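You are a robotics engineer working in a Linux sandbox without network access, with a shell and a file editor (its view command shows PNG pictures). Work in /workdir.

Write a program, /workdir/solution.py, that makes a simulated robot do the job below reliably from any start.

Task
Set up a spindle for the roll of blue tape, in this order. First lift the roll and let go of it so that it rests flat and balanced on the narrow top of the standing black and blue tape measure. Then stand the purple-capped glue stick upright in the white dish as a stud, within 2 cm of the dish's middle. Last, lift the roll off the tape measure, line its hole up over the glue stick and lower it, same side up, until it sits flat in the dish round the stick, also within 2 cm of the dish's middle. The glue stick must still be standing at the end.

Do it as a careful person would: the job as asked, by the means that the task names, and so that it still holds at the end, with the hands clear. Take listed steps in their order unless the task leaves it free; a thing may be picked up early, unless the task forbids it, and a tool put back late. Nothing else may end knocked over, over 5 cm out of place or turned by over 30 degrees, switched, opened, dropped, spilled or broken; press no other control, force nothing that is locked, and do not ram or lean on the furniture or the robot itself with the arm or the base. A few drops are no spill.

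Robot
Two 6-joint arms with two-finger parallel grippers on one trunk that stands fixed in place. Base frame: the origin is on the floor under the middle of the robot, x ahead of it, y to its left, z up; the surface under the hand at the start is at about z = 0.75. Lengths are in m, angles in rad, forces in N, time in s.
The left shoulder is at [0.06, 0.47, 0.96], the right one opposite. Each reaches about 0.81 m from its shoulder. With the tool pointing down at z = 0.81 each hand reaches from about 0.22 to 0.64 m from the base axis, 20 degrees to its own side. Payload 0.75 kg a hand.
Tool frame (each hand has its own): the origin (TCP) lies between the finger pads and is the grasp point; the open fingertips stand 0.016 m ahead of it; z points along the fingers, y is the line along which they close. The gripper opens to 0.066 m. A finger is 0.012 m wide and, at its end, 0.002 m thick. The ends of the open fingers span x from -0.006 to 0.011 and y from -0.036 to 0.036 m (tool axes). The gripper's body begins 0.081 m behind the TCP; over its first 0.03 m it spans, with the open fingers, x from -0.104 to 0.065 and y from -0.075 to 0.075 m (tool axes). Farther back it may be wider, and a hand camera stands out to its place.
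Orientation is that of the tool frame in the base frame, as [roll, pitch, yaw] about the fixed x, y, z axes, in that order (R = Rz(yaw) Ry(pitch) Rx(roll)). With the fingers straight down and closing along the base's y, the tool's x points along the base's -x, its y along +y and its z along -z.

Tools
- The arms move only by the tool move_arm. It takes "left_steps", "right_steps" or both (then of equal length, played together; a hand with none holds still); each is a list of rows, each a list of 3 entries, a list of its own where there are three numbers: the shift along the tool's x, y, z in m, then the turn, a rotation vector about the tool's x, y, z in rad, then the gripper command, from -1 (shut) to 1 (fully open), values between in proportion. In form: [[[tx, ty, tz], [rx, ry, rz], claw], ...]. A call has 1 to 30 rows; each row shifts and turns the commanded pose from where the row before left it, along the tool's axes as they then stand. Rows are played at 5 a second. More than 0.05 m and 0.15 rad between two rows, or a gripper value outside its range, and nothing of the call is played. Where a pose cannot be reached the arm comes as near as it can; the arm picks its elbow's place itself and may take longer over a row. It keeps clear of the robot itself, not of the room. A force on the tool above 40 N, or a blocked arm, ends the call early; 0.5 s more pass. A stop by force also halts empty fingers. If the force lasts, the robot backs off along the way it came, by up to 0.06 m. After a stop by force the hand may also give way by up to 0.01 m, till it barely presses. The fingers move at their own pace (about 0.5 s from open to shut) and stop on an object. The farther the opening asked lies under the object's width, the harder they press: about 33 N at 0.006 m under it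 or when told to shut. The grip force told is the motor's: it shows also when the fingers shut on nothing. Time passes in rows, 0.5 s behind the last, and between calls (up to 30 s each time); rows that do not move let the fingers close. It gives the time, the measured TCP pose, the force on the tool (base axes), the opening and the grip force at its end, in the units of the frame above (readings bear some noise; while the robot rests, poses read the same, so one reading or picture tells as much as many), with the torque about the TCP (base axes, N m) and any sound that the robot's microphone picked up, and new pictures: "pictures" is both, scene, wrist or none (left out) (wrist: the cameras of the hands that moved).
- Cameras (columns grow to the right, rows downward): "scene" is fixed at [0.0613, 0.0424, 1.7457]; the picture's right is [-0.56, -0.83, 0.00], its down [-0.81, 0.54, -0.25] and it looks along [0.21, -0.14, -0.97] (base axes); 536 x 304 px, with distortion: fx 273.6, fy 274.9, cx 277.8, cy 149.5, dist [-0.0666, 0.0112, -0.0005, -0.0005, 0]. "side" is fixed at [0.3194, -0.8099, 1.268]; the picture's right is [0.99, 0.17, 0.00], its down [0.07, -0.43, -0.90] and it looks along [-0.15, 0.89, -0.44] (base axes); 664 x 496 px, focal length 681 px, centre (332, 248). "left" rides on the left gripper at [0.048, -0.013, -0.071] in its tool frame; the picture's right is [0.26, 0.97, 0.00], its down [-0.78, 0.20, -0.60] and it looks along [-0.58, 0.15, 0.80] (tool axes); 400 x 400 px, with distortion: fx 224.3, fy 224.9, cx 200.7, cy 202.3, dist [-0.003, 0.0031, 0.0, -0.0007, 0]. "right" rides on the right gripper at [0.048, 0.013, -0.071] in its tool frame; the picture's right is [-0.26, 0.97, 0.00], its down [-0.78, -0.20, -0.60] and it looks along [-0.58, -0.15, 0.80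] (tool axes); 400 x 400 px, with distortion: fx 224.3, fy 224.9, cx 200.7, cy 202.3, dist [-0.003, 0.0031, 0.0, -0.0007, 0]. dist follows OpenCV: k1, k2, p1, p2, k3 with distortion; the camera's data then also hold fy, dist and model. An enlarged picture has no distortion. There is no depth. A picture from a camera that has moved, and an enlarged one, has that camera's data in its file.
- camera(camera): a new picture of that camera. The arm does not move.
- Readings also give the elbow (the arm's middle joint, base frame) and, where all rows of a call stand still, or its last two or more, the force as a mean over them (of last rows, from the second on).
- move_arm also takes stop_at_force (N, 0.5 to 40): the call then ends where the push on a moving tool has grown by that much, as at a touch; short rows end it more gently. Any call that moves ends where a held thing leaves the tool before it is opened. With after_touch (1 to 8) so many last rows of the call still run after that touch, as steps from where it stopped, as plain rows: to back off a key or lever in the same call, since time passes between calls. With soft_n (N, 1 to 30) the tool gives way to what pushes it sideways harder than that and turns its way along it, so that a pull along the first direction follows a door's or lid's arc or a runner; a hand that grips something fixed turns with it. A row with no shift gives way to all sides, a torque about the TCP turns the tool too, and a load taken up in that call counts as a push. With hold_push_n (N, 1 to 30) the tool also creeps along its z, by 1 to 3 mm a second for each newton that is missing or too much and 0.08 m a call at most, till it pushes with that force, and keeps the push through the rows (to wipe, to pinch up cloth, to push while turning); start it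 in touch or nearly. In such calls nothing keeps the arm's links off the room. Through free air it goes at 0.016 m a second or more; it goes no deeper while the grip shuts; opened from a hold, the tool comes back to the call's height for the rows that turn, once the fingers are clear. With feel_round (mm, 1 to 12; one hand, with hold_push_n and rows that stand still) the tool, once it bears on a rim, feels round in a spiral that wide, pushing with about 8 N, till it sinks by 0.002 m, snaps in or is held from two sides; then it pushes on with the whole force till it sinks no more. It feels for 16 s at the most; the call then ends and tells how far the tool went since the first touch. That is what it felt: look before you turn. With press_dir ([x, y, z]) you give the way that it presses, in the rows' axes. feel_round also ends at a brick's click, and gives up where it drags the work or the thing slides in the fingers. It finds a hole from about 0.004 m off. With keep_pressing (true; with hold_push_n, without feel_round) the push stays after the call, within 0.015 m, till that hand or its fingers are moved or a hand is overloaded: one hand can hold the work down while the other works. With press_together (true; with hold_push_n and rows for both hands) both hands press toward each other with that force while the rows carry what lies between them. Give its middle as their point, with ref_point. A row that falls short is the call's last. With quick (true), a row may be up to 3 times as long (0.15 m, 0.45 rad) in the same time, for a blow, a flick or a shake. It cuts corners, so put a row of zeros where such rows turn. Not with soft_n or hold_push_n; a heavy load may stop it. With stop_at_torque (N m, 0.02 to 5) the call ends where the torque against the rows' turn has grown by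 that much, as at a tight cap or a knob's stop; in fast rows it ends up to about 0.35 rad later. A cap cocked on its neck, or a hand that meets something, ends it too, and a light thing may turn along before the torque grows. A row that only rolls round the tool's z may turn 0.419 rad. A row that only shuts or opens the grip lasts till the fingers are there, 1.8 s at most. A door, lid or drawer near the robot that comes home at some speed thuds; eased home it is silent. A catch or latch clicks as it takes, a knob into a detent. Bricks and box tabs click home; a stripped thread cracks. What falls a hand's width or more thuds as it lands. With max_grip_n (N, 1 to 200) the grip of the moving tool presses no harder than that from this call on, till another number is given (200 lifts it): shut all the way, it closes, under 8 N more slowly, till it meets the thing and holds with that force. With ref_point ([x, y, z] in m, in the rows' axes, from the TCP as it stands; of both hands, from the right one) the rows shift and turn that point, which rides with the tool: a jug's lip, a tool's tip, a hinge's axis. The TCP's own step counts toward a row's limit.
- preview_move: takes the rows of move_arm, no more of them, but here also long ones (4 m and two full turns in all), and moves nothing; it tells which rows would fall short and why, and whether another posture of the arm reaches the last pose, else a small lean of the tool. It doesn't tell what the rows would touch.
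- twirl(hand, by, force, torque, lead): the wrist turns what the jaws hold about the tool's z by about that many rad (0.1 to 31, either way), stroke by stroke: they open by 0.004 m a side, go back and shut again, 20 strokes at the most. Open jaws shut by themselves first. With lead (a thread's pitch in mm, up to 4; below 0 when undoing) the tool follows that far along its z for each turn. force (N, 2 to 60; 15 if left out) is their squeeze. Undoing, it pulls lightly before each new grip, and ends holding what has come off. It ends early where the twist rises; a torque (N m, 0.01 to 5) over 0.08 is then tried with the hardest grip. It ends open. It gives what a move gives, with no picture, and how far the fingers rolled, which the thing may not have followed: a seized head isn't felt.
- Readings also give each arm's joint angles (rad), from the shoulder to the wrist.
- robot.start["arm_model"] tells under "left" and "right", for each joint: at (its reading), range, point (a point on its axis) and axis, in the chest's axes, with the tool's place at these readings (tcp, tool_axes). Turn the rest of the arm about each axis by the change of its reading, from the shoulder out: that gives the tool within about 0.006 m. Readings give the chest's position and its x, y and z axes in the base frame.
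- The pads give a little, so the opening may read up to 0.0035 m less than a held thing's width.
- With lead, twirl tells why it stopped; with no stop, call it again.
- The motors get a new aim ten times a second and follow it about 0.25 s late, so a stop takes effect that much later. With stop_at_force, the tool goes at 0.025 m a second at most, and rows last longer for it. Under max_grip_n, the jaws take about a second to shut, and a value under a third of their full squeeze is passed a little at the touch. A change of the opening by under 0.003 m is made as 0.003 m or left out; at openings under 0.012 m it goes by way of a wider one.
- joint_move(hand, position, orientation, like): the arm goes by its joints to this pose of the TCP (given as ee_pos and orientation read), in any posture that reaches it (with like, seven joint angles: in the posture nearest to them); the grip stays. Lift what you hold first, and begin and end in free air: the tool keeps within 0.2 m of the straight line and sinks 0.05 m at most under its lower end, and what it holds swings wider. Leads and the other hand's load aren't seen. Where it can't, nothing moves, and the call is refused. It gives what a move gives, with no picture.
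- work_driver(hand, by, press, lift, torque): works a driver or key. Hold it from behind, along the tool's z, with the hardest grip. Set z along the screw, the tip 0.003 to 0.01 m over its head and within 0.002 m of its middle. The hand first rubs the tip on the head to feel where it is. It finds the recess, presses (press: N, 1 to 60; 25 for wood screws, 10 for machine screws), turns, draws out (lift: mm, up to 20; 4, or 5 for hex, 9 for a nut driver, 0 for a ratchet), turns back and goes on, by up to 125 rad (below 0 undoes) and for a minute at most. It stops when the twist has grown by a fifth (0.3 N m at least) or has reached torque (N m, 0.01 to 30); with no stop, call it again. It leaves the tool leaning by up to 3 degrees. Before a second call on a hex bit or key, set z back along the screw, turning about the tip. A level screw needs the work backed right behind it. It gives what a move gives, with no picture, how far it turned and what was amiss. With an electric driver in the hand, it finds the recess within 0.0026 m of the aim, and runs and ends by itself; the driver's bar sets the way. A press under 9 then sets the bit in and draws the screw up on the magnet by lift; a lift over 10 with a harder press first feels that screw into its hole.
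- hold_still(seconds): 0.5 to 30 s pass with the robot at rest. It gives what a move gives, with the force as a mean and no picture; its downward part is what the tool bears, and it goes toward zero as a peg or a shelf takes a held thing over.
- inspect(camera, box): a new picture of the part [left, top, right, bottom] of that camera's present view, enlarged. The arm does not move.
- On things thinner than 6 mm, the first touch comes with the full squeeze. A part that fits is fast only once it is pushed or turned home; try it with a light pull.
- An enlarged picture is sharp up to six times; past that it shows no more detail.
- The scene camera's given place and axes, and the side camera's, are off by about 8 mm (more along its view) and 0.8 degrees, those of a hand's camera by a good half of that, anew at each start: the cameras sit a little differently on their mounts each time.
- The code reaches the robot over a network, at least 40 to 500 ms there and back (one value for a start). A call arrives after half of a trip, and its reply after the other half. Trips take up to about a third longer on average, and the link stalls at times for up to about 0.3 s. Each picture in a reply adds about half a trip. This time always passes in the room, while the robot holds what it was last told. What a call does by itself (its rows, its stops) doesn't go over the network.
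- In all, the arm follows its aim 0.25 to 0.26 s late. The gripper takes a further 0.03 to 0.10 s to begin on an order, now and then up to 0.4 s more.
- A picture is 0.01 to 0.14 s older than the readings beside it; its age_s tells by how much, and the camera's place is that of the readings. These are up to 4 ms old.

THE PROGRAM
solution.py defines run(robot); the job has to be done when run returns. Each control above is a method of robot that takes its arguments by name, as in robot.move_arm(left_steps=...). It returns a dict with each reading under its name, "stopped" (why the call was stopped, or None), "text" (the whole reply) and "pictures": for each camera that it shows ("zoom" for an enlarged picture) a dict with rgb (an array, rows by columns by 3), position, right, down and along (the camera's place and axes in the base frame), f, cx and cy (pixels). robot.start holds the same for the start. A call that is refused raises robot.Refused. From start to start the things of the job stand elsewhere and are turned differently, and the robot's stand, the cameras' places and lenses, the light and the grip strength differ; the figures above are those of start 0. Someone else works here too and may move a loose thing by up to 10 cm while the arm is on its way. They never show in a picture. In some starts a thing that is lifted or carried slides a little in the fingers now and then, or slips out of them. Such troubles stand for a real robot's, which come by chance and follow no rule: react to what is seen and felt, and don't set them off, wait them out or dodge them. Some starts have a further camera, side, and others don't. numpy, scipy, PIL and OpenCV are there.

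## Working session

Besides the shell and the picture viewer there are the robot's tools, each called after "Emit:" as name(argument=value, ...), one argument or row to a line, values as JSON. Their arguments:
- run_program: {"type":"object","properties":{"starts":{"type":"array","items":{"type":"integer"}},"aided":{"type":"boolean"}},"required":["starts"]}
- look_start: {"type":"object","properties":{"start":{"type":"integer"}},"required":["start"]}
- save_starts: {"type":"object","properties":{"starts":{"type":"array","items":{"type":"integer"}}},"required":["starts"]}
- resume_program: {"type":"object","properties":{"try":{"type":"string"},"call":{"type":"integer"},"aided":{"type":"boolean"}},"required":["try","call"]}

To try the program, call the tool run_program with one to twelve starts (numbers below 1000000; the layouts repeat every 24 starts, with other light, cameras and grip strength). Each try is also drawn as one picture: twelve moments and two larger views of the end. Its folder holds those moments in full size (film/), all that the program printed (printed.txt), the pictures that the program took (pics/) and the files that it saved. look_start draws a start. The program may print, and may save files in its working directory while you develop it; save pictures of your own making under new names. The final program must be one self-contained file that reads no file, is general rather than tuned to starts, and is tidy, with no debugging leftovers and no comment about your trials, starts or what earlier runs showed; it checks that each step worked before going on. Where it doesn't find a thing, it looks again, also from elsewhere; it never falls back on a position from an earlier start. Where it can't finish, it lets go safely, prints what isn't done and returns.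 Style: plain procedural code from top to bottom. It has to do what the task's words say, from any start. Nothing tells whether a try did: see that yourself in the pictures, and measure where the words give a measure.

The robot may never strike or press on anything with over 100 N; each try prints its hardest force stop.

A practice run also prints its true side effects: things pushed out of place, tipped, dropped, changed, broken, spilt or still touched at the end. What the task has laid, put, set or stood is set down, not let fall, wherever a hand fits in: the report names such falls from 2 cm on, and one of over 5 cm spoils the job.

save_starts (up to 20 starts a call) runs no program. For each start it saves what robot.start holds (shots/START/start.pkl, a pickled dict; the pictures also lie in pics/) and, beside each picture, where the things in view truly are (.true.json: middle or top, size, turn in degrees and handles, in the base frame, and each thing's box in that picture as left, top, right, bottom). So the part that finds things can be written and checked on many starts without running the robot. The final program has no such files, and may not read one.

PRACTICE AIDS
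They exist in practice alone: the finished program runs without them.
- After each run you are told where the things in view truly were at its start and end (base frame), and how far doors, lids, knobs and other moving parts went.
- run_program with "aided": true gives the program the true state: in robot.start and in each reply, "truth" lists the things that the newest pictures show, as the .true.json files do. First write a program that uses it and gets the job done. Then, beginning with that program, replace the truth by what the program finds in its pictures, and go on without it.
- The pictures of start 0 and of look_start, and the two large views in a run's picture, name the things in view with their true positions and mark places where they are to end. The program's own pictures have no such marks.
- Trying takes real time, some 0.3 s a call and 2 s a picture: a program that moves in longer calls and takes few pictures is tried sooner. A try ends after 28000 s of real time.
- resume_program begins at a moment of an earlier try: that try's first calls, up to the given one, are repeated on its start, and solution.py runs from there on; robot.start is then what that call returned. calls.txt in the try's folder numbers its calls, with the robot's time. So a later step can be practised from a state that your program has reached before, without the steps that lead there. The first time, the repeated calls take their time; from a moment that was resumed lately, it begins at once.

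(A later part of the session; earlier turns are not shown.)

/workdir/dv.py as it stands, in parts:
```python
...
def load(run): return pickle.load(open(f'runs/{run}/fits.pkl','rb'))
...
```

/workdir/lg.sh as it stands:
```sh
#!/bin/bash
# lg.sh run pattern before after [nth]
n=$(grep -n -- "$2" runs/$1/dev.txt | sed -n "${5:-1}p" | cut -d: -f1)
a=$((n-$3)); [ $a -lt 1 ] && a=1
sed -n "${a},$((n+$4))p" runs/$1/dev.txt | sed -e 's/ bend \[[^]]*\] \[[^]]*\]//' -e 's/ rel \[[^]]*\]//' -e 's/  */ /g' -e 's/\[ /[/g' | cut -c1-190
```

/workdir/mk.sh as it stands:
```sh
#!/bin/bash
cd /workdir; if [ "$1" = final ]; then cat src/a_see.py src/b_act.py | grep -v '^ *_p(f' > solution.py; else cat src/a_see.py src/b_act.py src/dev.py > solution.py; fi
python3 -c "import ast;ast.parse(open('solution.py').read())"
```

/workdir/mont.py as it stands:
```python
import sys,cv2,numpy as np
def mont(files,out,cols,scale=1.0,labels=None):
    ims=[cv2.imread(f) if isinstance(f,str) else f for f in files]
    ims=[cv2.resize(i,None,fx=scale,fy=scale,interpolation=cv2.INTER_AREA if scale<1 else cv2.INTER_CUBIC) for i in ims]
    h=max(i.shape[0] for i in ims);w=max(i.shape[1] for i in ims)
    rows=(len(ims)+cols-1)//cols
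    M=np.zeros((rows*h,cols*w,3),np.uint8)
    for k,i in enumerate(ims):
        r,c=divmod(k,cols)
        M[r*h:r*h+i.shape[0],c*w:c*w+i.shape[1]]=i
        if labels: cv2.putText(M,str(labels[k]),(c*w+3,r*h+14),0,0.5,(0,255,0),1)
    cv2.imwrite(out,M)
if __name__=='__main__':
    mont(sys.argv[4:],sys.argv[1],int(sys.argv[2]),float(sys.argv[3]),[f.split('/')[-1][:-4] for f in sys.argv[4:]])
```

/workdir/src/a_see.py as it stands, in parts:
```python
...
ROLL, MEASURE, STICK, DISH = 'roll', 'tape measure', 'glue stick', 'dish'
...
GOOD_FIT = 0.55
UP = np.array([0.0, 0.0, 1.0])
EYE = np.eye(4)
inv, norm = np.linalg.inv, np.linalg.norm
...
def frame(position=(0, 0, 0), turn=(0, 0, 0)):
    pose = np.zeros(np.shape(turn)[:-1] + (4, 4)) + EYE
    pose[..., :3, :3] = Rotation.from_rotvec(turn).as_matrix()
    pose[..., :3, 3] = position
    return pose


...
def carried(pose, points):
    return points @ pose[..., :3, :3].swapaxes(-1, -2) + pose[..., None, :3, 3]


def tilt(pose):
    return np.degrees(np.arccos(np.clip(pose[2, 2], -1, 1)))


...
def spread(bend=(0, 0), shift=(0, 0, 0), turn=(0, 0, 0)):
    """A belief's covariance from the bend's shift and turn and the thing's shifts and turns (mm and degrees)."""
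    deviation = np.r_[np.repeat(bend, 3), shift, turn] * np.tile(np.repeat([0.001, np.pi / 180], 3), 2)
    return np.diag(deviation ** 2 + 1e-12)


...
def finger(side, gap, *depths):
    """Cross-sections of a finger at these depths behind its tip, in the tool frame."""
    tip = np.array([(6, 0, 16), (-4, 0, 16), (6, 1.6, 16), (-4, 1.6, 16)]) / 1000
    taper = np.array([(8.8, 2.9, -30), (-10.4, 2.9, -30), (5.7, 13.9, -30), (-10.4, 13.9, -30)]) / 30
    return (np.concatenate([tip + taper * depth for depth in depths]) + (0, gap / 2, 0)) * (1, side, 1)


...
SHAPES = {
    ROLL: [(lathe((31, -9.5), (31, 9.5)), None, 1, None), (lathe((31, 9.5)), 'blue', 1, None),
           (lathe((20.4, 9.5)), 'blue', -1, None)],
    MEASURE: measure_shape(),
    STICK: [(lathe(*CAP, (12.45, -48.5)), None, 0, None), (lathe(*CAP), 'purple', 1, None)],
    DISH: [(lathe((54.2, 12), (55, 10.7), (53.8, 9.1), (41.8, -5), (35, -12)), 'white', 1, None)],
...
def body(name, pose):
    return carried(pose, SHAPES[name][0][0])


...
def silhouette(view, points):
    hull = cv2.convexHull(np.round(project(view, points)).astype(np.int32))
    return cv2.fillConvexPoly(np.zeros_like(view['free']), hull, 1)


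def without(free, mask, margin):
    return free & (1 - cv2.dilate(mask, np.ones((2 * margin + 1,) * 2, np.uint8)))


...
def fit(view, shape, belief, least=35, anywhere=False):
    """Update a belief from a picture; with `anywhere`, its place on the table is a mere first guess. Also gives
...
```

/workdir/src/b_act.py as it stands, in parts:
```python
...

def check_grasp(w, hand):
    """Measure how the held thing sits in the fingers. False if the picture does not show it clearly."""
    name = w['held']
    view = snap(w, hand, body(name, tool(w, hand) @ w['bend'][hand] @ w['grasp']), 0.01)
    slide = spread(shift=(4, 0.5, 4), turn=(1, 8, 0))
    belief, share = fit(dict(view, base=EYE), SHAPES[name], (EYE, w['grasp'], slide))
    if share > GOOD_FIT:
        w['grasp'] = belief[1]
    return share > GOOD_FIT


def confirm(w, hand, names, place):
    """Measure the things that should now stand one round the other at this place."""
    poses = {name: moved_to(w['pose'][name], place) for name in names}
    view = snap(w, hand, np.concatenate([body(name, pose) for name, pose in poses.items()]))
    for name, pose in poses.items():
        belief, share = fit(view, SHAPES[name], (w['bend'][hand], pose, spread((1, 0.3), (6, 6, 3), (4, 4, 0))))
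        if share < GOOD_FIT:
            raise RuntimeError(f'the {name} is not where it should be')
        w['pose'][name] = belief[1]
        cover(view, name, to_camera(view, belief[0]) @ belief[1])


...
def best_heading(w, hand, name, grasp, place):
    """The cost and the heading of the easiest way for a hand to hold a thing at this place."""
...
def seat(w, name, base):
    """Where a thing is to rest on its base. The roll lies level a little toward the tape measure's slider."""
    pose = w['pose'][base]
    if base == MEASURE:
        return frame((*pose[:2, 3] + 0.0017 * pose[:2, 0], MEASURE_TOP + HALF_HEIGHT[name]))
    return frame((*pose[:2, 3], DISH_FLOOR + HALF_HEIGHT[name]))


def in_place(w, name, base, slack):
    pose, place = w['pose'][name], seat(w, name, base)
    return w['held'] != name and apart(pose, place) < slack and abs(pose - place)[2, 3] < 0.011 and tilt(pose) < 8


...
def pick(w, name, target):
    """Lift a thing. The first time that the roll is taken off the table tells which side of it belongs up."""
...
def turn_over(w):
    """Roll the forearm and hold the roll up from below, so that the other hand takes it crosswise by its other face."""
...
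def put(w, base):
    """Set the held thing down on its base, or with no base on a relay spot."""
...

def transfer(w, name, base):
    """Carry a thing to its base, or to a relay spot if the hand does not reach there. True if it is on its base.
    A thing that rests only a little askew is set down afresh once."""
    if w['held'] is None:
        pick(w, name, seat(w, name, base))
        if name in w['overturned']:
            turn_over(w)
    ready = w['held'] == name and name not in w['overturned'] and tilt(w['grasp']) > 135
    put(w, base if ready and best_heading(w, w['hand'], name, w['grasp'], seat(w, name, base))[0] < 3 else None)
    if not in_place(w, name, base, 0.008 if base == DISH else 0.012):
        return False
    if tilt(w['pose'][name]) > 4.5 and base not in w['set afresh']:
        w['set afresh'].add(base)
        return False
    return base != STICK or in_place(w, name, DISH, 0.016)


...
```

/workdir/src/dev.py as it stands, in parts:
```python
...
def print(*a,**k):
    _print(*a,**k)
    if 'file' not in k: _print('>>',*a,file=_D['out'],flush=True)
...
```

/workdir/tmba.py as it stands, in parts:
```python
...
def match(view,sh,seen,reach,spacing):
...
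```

```bash
cd /workdir && grep -n ">>" runs/051_start124/dev.txt | cut -c1-120; ./lg.sh 051_start124 "glue stick put on dish" 80 0 | grep -v " rise " | cut -c1-250; python3 mont.py v/a.png 4 0.7 runs/049_start124/pics/{213,226,227,237,238,282,293,294}_zoom.png
```

```text
26:>> roll by left cost 0.58 lean 15
31:>> votes 1
34:>> votes 1
37:>> votes 2
38:>> roll by left cost 0.87 lean 25
110:>> touch False at 0.8
128:>> roll put on tape measure: off [2.7 1.5 0.2] mm, tilt 1.9
138:>> glue stick by right cost 0.00 lean 0
208:>> touch False at 1.2
225:>> glue stick put on dish: off [-0.5  0.9  1.4] mm, tilt 0.5
235:>> roll by right cost 2.61 lean 25
281:>> Setback: the roll is not in the fingers.
297:>> roll by right cost 1.44 lean 10
302:>> votes -1
305:>> votes -2
306:>> roll by right cost 2.46 lean 25
402:>> touch True at -1.9
426:>> roll put on None: off [ 3.   1.6 -1.7] mm, tilt 1.0
441:>> roll by right cost 2.11 lean 25
447:>> votes 1
450:>> votes 1
453:>> votes 2
454:>> roll by right cost 0.00 lean 0
530:>> touch False at 7.1
549:>> roll put on glue stick: off [-1.1 -2.9  1.2] mm, tilt 0.5
563:>> The spindle is set up.
 fit54 c140 follow glue stick q=0.99 pose [428. -404.4 798.5] tilt 0.0 d [0.7 -0.2 -0.5] T[140] [426. -405. 798.] tilt 0 yaw 132.0
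c141 t184 sink r at [429. -405.8 884.8] err [-0.5 -1. 0.2] rot [0.1 0. -0.5] gap 66.0 F [3.8 0.9 5.3]
 fit55 c142 follow glue stick q=0.99 pose [427.4 -404.6 798.5] tilt 0.0 d [-0. 0.5 -0.1] T[142] [426. -405. 798.] tilt 0 yaw 132.0
c143 t186 line_up short -1.0 r at [428.7 -405.9 882.3] err [-0.8 -1.7 73.2] rot [0.2 0.3 -0.7] gap 66.0 F [1.3 -0.1 5.8]
c144 t187 line_up short 0.5 r at [429.2 -405.2 881.3] err [-0.2 -1.1 72.2] rot [0.1 0.1 -0.7] gap 66.0 F [1.2 -1.5 5.5]
c145 t188 line_up short -0.4 r at [429.6 -404.4 879.4] err [0.4 -0.4 70.3] rot [0.1 0.2 -0.7] gap 66.0 F [0.5 -1.4 6.4]
c146 t190 lower short 0.4 r at [430. -403.6 867.8] err [0.9 0.3 58.7] rot [0.1 0. -0.7] gap 66.0 F [4.6 -0.8 6.1]
c147 t191 lower short 0.0 r at [429.8 -402.9 855.8] err [0.8 1.1 46.7] rot [0.1 0. -0.7] gap 66.0 F [4.3 -1.3 7.1]
c148 t193 lower short -0.1 r at [430.5 -402.7 843.7] err [1.6 1.1 34.6] rot [0.1 0. -0.5] gap 66.0 F [3.8 -0.1 7.2]
c149 t194 lower short 0.7 r at [430.5 -402.6 832.4] err [1.6 1.2 23.3] rot [0.1 0. -0.5] gap 66.0 F [4.3 0. 6.1]
c150 t196 lower short -0.7 r at [429. -403.4 819.7] err [-0. 0.7 10.6] rot [0.1 0. -0.5] gap 66.0 F [4.5 0.9 6.7]
c151 t197 lower short 0.4 r at [428.4 -403.7 816.6] err [-0.7 0.5 7.5] rot [0.1 0.2 -0.5] gap 66.0 F [4.5 1.1 7.4]
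c152 t198 lower short -1.0 r at [428.4 -403.9 812.1] err [-0.7 0.3 3. ] rot [0.1 0.3 -0.5] gap 66.0 F [3. 0.8 6.2]
c153 t200 lower short -0.1 r at [428.5 -404. 810. ] err [-0.6 0.2 0.9] rot [0.1 0.2 -0.4] gap 66.0 F [4.2 0.5 6.4]
c154 t201 lower short -0.9 r at [427.9 -404.1 808.2] err [-1.2 0.2 -0.9] rot [0.1 0.5 -0.4] gap 66.0 F [-2.2 0.2 6.4]
 fit56 c156 check_grasp glue stick q=1.00 pose [-1.4 -0.4 9.6] tilt 179.4 d [-1.2 0. 0.6] T[156] [426. -405. 798.] tilt 0 yaw 132.0
 fit57 c176 check_grasp glue stick q=0.98 pose [-1.4 -0.4 9.7] tilt 179.5 d [-0. 0. 0.1] T[176] [426. -404. 924.] tilt 1 yaw 132.0
c177 t231 travel r at [278. -328. 989.7] err [5.3 -2.6 6.2] rot [-0.9 -1.3 0. ] gap 23.4 F [13.2 -0.5 1.8]
 fit58 c178 check_grasp glue stick q=0.89 pose [-1.1 -0.3 10.9] tilt 179.3 d [0.2 0. 1.3] T[178] [274. -327. 979.] tilt 1 yaw 146.0
 fit59 c180 search dish q=0.89 pose [310.3 -404.6 760.7] tilt 0.0 d [-0.5 -1.8 2. ] T[180] [304. -401. 762.] tilt 0 yaw -80.0
 fit60 c180 search dish q=0.89 pose [309.7 -405. 760.7] tilt 0.0 d [6.7 13.6 1.7] T[180] [304. -401. 762.] tilt 0 yaw -80.0
 fit61 c180 search dish q=0.89 pose [310.3 -404.7 760.7] tilt 0.0 d [23.1 3.6 1.5] T[180] [304. -401. 762.] tilt 0 yaw -80.0
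c181 t236 travel r at [304.7 -445.8 940.7] err [-0.8 2.8 5.9] rot [0.1 -1.2 0.5] gap 23.4 F [1.3 2.3 6.6]
 fit62 c182 follow dish q=0.82 pose [306.4 -402.8 760.7] tilt 0.1 d [5.5 2.7 3.5] T[182] [304. -401. 762.] tilt 0 yaw -80.0
c183 t238 travel r at [301.1 -405.7 929.8] err [-5. -3.2 -5. ] rot [0.1 1.1 -0.4] gap 23.4 F [-11.7 -0.5 -4.2]
c184 t239 sink r at [308.7 -400.1 914.9] err [3.8 0.1 5.1] rot [0.2 -0.7 0.1] gap 23.4 F [2.7 -0.9 7.8]
c185 t241 sink r at [304.8 -399.8 896.3] err [0.2 1.5 1.4] rot [-0. -0.1 -0. ] gap 23.4 F [2.6 -0.8 7.2]
c186 t242 sink r at [305.2 -399.7 875.3] err [0.6 1.5 -1. ] rot [-0. 0.1 0.2] gap 23.4 F [2.7 1. 7.4]
c187 t243 sink r at [306.1 -400.9 866.4] err [1.1 0.1 0.2] rot [-0. 0.1 -0.1] gap 23.4 F [2.9 1.2 7. ]
 fit63 c188 check_grasp glue stick q=0.98 pose [-1.3 -0.3 11. ] tilt 179.0 d [-0.2 0. 0.1] T[188] [304. -401. 855.] tilt 0 yaw 147.0
 fit64 c189 follow dish q=0.85 pose [307. -402.1 760.7] tilt 0.1 d [-0.8 0.8 -1.4] T[189] [304. -401. 762.] tilt 0 yaw -80.0
c190 t246 sink r at [304.9 -401.4 853.4] err [-1. -1.1 0.7] rot [0.3 -0.4 -0.3] gap 23.4 F [3.3 0.5 6.7]
 fit65 c191 check_grasp glue stick q=1.00 pose [-1.3 -0.3 11.1] tilt 179.2 d [0. 0. 0.1] T[191] [302. -402. 842.] tilt 0 yaw 147.0
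 fit66 c192 follow dish q=0.85 pose [306.9 -402.2 760.7] tilt 0.1 d [-0.1 0.1 -0.2] T[192] [304. -401. 762.] tilt 0 yaw -80.0
c193 t249 sink r at [306.7 -401.5 839.8] err [0.8 -1.8 -0.1] rot [-0.1 0.3 0. ] gap 23.4 F [3.6 -0.8 6.4]
 fit67 c194 check_grasp glue stick q=1.00 pose [-1.2 -0.3 11.1] tilt 179.4 d [0.1 0. -0. ] T[194] [304. -402. 828.] tilt 0 yaw 148.0
 fit68 c195 follow dish q=0.84 pose [306.7 -401.9 760.7] tilt 0.1 d [-0.3 0.3 -0.2] T[195] [304. -401. 762.] tilt 0 yaw -80.0
c196 t251 sink r at [304.6 -400. 829.8] err [-1. -0.1 -0.3] rot [-0.3 0.2 -0.1] gap 23.4 F [3.7 -0.9 7. ]
 fit69 c197 check_grasp glue stick q=0.98 pose [-1.3 -0.2 11. ] tilt 178.9 d [-0.1 0. -0.1] T[197] [302. -401. 818.] tilt 0 yaw 147.0
 fit70 c198 follow dish q=0.81 pose [306.6 -401.8 760.7] tilt 0.1 d [-0.2 0.2 -0.3] T[198] [304. -401. 762.] tilt 0 yaw -80.0
c199 t254 lower short 0.4 r at [305.2 -399.1 826.7] err [-0.3 0.3 10.4] rot [-0.1 -0.8 -0.1] gap 23.4 F [3.5 -1. 6.8]
c200 t255 lower short -0.4 r at [305.8 -398.6 822.8] err [0.4 0.6 6.5] rot [0.1 -0.7 -0.1] gap 23.4 F [3.1 -1.1 6.5]
c201 t256 lower short -0.3 r at [305.6 -398.6 819. ] err [0.2 0.7 2.7] rot [0.1 -0.8 -0.1] gap 23.4 F [3.4 0.7 6.1]
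c202 t257 lower short 0.2 r at [305.2 -398.7 817.5] err [-0.2 0.7 1.2] rot [0.1 -0.8 -0.1] gap 23.4 F [3.4 0.2 8.5]
>> touch False at 1.2
 fit71 c220 confirm glue stick q=0.91 pose [305.9 -402.2 807.4] tilt 0.5 d [0.8 -0.9 -0.2] T[220] [304. -400. 806.] tilt 0 yaw 148.0
 fit72 c220 confirm dish q=0.85 pose [306.4 -403.1 759.8] tilt 1.5 d [0.6 -1.9 0.9] T[220] [304. -401. 762.] tilt 0 yaw -80.0
>> glue stick put on dish: off [-0.5 0.9 1.4] mm, tilt 0.5
```

View /workdir/v/a.png

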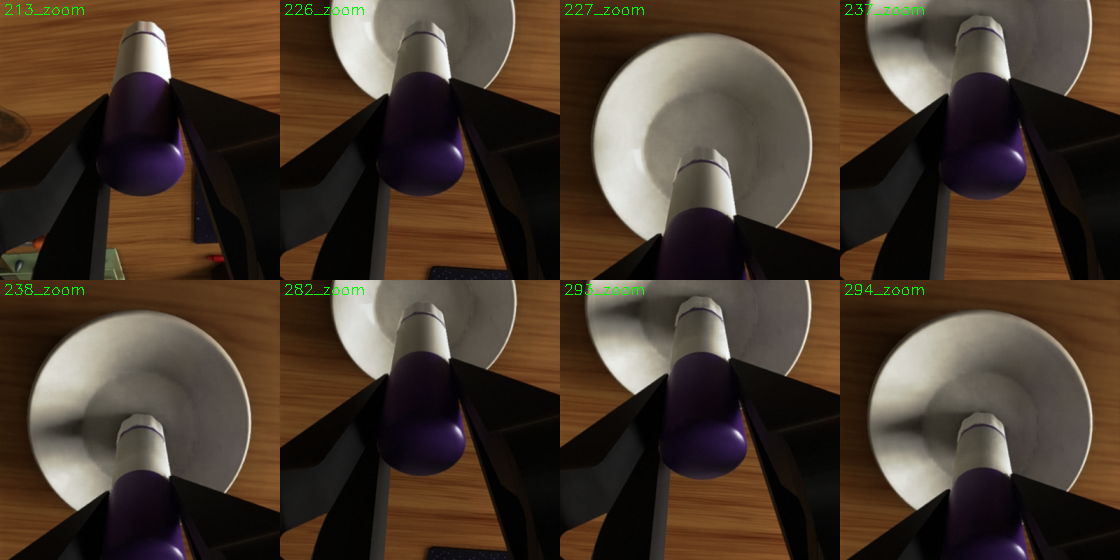

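```bash
cd /workdir && cat > t14.py <<'E'
import pickle,json,glob,numpy as np
exec(open('src/a_see.py').read());exec(open('src/b_act.py').read())
np.set_printoptions(precision=1,suppress=True,linewidth=200)
L=pickle.load(open('runs/051_start124/fits.pkl','rb'))
ref=[l for l in L if l['k']==63][0]
print('ref',ref['post'][1][:3,3]*1e3)
g=[l for l in L if l['k']==56][0]['post'][1]
for n in sorted(int(f.split('/')[-1][:3]) for f in glob.glob('runs/049_start124/pics/*zoom.png')):
    if not 180<n<300: continue
    f=f'runs/049_start124/pics/{n}_zoom.png';j=json.load(open(f[:-3]+'json'))
    if j['position'][2]>1.5 or j['f']<230: continue
    rgb=cv2.imread(f)[...,::-1].astype(np.float32)
    v=dict(ref['view'],rgb=rgb,f=j['f'],cx=j['cx'],cy=j['cy'],base=EYE)
    v['free']=np.pad(np.ones_like(rgb[2:-2,2:-2,0],np.uint8),2)
    for side in (-1,1): v['free']=without(v['free'],silhouette(v,carried(inv(v['mount']),finger(side,.0234,0,.06))),4)
    out=[]
    for sh in ((4,.5,4),(4,.5,12)):
        b,q=fit(v,SHAPES[STICK],(EYE,g,spread(shift=sh,turn=(1,8,0))));out.append(f'{b[1][:3,3]*1e3} {tilt(b[1]):.1f} q={q:.2f}')
    print(n,round(j['position'][2]*1e3),round(j['f']),*out)
E
python3 t14.py; python3 mont.py v/a.png 4 0.8 runs/051_start124/d0{57,63,69}.jpg runs/049_start124/pics/226_zoom.png
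```

```text
ref [-1.3 -0.3 11. ]
191 878 398 [-0.7 -0.4  9.8] 179.2 q=0.98 [-0.7 -0.4  9.8] 179.2 q=1.00
213 997 404 [ 1.7 -0.3 14.4] 167.2 q=0.32 [-0.8 -0.4 26.2] 179.2 q=0.98
215 1058 404 [-0.5 -0.5  6.8] 178.9 q=0.33 [-0.8 -0.4 26.1] 179.1 q=0.94
217 1058 655 [-1.4 -0.4  9.6] 179.4 q=0.00 [ 0.6 -0.4 21.1] 176.9 q=0.20
220 1009 640 [ 3.5 -0.4 12. ] 174.3 q=0.23 [-0.  -0.3 23.5] 177.5 q=0.43
226 935 404 [-0.1 -0.4 10. ] 178.5 q=0.28 [-0.7 -0.4 26.3] 179.5 q=0.94
227 935 479 [-1.4 -0.4  9.6] 179.4 q=0.00 [ 0.2 -0.3 23. ] 177.4 q=0.40
229 920 404 [ 1.8 -0.3 14.2] 167.3 q=0.35 [-0.7 -0.4 26.1] 179.3 q=0.92
230 920 453 [-1.  -0.4  9.9] 179.1 q=0.23 [-0.3 -0.3 24. ] 177.5 q=0.60
233 909 404 [ 1.8 -0.3 14.4] 167.6 q=0.32 [-0.7 -0.4 26.1] 179.3 q=0.96
234 908 425 [ 3.4 -0.4 11.8] 174.7 q=0.23 [-0.  -0.4 23.3] 177.1 q=0.57
237 901 404 [ 1.7 -0.3 14.2] 168.5 q=0.29 [-0.  -0.3 25.2] 178.7 q=0.92
238 901 399 [ 3.2 -0.3 11.8] 174.8 q=0.17 [-0.4 -0.3 23.9] 177.8 q=0.60
271 1059 404 [ 0.5 -0.3 15. ] 169.4 q=0.37 [-0.6 -0.3 22.4] 179.1 q=0.94
273 1059 660 [-1.4 -0.4  9.6] 179.4 q=0.00 [ 0.1 -0.4 20. ] 177.4 q=0.34
276 1007 626 [ 2.8 -0.4 11.6] 175.0 q=0.17 [-0.3 -0.3 21.3] 178.0 q=0.49
282 934 404 [ 1.5 -0.3 15.1] 167.5 q=0.28 [-0.5 -0.3 26.2] 179.4 q=0.92
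283 934 482 [-1.4 -0.4  9.6] 179.4 q=0.00 [ 0.3 -0.3 23. ] 177.3 q=0.40
285 922 404 [-2.1 -0.4 10. ] 179.1 q=0.31 [-0.5 -0.3 26. ] 179.1 q=0.94
286 921 453 [-0.4 -0.4 10.1] 178.5 q=0.23 [-0.1 -0.3 24.2] 177.7 q=0.57
288 909 404 [-3.1 -0.4 10.6] 177.8 q=0.23 [-0.6 -0.3 26. ] 179.1 q=0.96
290 908 427 [-1.8 -0.3  9.5] 179.7 q=0.26 [-0.4 -0.3 25.1] 178.1 q=0.66
293 901 404 [ 1.7 -0.2 14.5] 168.6 q=0.29 [ 0.1 -0.3 24.9] 179.1 q=0.92
294 901 402 [ 3.2 -0.4 11.8] 174.8 q=0.17 [-0.3 -0.3 23.9] 177.8 q=0.54
```

View /workdir/v/a.png

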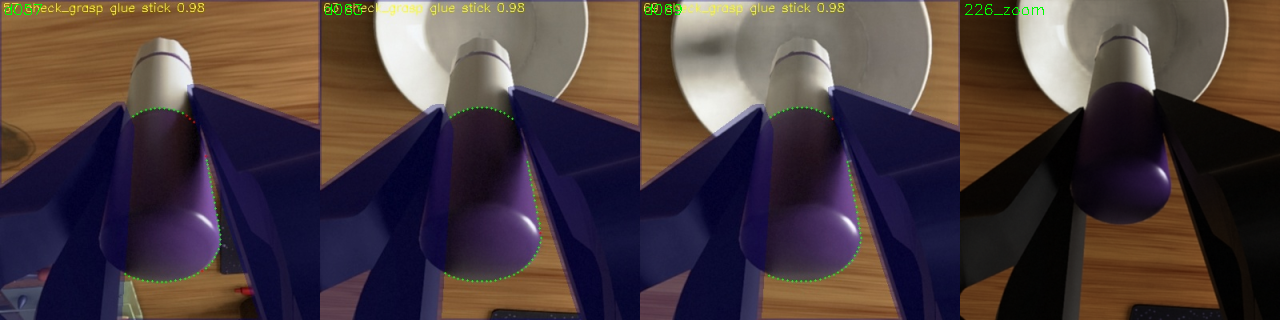

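```bash
cd /workdir && python3 - <<'E'
import glob,re,collections,numpy as np
Q=collections.defaultdict(list)
for f in sorted(glob.glob('runs/03[3-7]*/dev.txt')+glob.glob('runs/045*/dev.txt')+glob.glob('runs/051*/dev.txt')):
    for l in open(f):
        m=re.match(r'\s+fit(\d+) c\d+ check_grasp (roll|glue stick) q=([\d.]+) pose \[(.*?)\] tilt ([\d.]+).* d \[(.*?)\]',l)
        if m:
            q=float(m[3]);d=np.array(m[6].split(),float);Q[m[2]].append(q)
            if q<.7 or abs(d).max()>3.5: print(f.split('/')[1],m[1],m[2],q,m[4],m[5],'d',d)
for k,v in Q.items(): print(k,len(v),np.percentile(v,[0,1,5,50]))
E
```

```text
033_start13 20 roll 0.94  3.2 -0.1 15.5 155.0 d [2.7 0.2 5.1]
033_start20 51 roll 0.95  4.6 -0.  21.6 159.7 d [ 4.4 -0.4 10.6]
035_start20 54 roll 0.93  3.9  0.  17.2 157.6 d [ 3.2 -0.7  8. ]
036_start75 117 roll 0.98 -0.7 -0.1 12.4 179.7 d [0.  0.1 4. ]
036_start77 63 glue stick 0.9  1.8 -0.6 15.  152.0 d [ 3.1 -0.1  5.9]
036_start82 20 roll 0.99  2.3 -0.1 13.2 159.8 d [ 1.2 -0.   3.6]
036_start82 25 roll 0.94  4.6 -0.1 19.1 160.3 d [ 2.3 -0.   5.9]
036_start82 87 roll 0.83  5.6 -0.  22.8 154.6 d [ 5.1  0.2 13.8]
037_start76 123 roll 0.93  4.5 -0.1 20.5 154.9 d [ 4.9  0.1 10.1]
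037_start77 114 roll 1.0  4.7 -0.1 22.1 158.6 d [ 4.   0.6 12.2]
037_start77 174 roll 0.96  1.  -0.1 18.7 179.9 d [ 0.3 -0.1  9.7]
037_start80 192 roll 0.96 -0.4 -0.  17.5 177.7 d [ 1.  -0.1  8.1]
037_start80 197 roll 0.88 -0.4 -0.  21.2 177.1 d [ 0.  -0.   3.7]
037_start82 36 roll 0.43 -0.9 -1.5  9.7 155.9 d [-2.   0.5  0.5]
037_start82 37 roll 0.48  0.5 -1.3 13.1 155.8 d [-0.6  0.6  3.9]
037_start82 38 roll 0.51  0.6 -1.3 13.1 155.7 d [-0.5  0.7  3.9]
045_start107 89 roll 0.99  2.5  0.  13.9 172.3 d [ 0.9 -0.   4.8]
045_start107 112 roll 0.96  0.9  0.  17.9 179.6 d [0.3 0.  8.2]
045_start107 118 roll 0.91  1.  -0.  21.8 179.8 d [ 0.1 -0.   3.8]
045_start108 43 roll 0.97 -1.1 -0.1 16.6 175.3 d [0.7 0.  7.3]
045_start108 128 roll 0.94  0.5 -0.1 13.1 155.5 d [ 1.5 -0.1  3.8]
045_start109 19 roll 0.9  1.9  0.  17.2 154.9 d [ 3.  -0.   6.1]
045_start109 104 roll 1.0  1.2 -0.1 12.9 175.3 d [ 0.6 -0.   3.9]
045_start77 97 roll 0.97  2.  -0.  15.1 165.2 d [1.6 0.  5.7]
045_start87 20 roll 0.9  0.4 -0.  22.8 174.9 d [ 0.7  0.  11.6]
045_start87 55 glue stick 0.65 -0.6 -0.2  9.3 176.5 d [-1.1  0.3  1.2]
045_start91 144 roll 0.93  0.4  0.  14.3 173.7 d [ 0.2 -0.   5.1]
051_start124 116 roll 0.9  3.2  0.1 17.2 157.5 d [ 2.8 -0.6  7.2]
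roll 830 [0.43   0.7829 0.86   0.96  ]
glue stick 278 [0.65   0.7177 0.7885 0.94  ]
```

```bash
cd /workdir && python3 - <<'E'
s=open('src/b_act.py').read()
old=s[s.index("def check_grasp"):s.index("def confirm")]
new='''def check_grasp(w, hand):
    """Measure how the held thing sits in the fingers; a long slide is believed only if it fits clearly better.
    False if the picture does not show the thing."""
    name, grasp, best_share = w['held'], w['grasp'], GOOD_FIT - 0.1
    view = dict(snap(w, hand, body(name, tool(w, hand) @ w['bend'][hand] @ grasp), 0.01), base=EYE)
    for slide in (4, 12):
        belief, share = fit(view, SHAPES[name], (EYE, grasp, spread(shift=(slide, 0.5, slide), turn=(1, 8, 0))))
        if share > best_share + 0.1:
            w['grasp'], best_share = belief[1], share
    return best_share > GOOD_FIT


'''
s=s.replace(old,new)
old=s[s.index("def transfer"):s.index("    if not in_place(w, name, base, 0.008")]
new='''def transfer(w, name, base):
    """Carry a thing to its base, or to a relay spot if the hand does not reach there or holds it badly. True if it
    is on its base. A thing that rests only a little askew is set down afresh once."""
    if w['held'] is None:
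        pick(w, name, seat(w, name, base))
        if name in w['overturned']:
            turn_over(w)
    ready = check_grasp(w, w['hand']) and tilt(w['grasp']) > 135 and w['held'] == name and name not in w['overturned']
    put(w, base if ready and best_heading(w, w['hand'], name, w['grasp'], seat(w, name, base))[0] < 3 else None)
'''
s=s.replace(old,new)
open('src/b_act.py','w').write(s)
E
cat > t15.py <<'E'
import pickle,json,glob,numpy as np
exec(open('src/a_see.py').read());exec(open('src/b_act.py').read())
np.set_printoptions(precision=1,suppress=True,linewidth=200)
tool=lambda w,h:EYE
def run1(v,name,g):
    global snap
    snap=lambda *a:v
    w=dict(held=name,grasp=g,bend={'x':EYE});return check_grasp(w,'x'),w['grasp']
rng=np.random.default_rng(1);n=0;res={ROLL:[],STICK:[]};same=[]
for f in sorted(glob.glob('runs/045*/fits.pkl')):
    L=[l for l in pickle.load(open(f,'rb')) if l['who']=='check_grasp']
    for l in L[::2]:
        v=dict(l['view'],rgb=l['view']['rgb'].astype(np.float32));t=l['post'][1]
        ok,g=run1(v,l['name'],l['prior'][1]);same.append(norm((g-t)[:3,3])*1e3 if ok else 99)
        s=rng.uniform(6,24 if l['name']==STICK else 15)
        ok,g=run1(v,l['name'],t@frame(s*1e-3*UP));res[l['name']].append((s,ok,norm((g-t)[:3,3])*1e3))
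print('unchanged',len(same),np.percentile(same,[50,95,100]))
for k,r in res.items():
    r=np.array(r);print(k,len(r),'seen',r[:,1].mean(),'err',np.percentile(r[r[:,1]>0,2],[50,90,100]),'bad',r[(r[:,1]==0)|(r[:,2]>2)].round(1).tolist())
E
time python3 t15.py
```

```text
unchanged 162 [0.  0.  1.1]
roll 126 seen 1.0 err [0.1 0.1 0.6] bad []
glue stick 36 seen 1.0 err [0.6 2.5 4.6] bad [[11.6, 1.0, 4.0], [20.9, 1.0, 2.7], [22.5, 1.0, 4.6], [13.1, 1.0, 2.5], [18.4, 1.0, 2.3], [8.2, 1.0, 2.5]]
real	0m44.825s
user	1m27.417s
sys	0m0.885s
```

```bash
cd /workdir && cat > t16.py <<'E'
exec(open('t15.py').read().split("rng=")[0])
L=pickle.load(open('runs/051_start124/fits.pkl','rb'));ref=[l for l in L if l['k']==63][0];g=[l for l in L if l['k']==56][0]['post'][1]
for n in (191,213,215,226,229,233,237):
    f=f'runs/049_start124/pics/{n}_zoom.png';j=json.load(open(f[:-3]+'json'));rgb=cv2.imread(f)[...,::-1].astype(np.float32)
    v=dict(ref['view'],rgb=rgb,f=j['f'],cx=j['cx'],cy=j['cy'],free=np.pad(np.ones_like(rgb[2:-2,2:-2,0],np.uint8),2))
    for side in (-1,1): v['free']=without(v['free'],silhouette(v,carried(inv(v['mount']),finger(side,.0234,0,.06))),4)
    ok,g=run1(v,STICK,g);print(n,ok,g[:3,3]*1e3)
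E
python3 t16.py; ./mk.sh final && cp solution.py src/final.v4.py && awk 'length>120' solution.py | wc -l
```

```text
191 True [-0.7 -0.4  9.8]
213 True [-0.8 -0.3 26.2]
215 True [-0.8 -0.3 26.5]
226 True [-0.7 -0.3 26.8]
229 True [-0.6 -0.3 26.8]
233 True [-0.6 -0.2 26.8]
237 True [ 0.1 -0.1 25.9]
0
```

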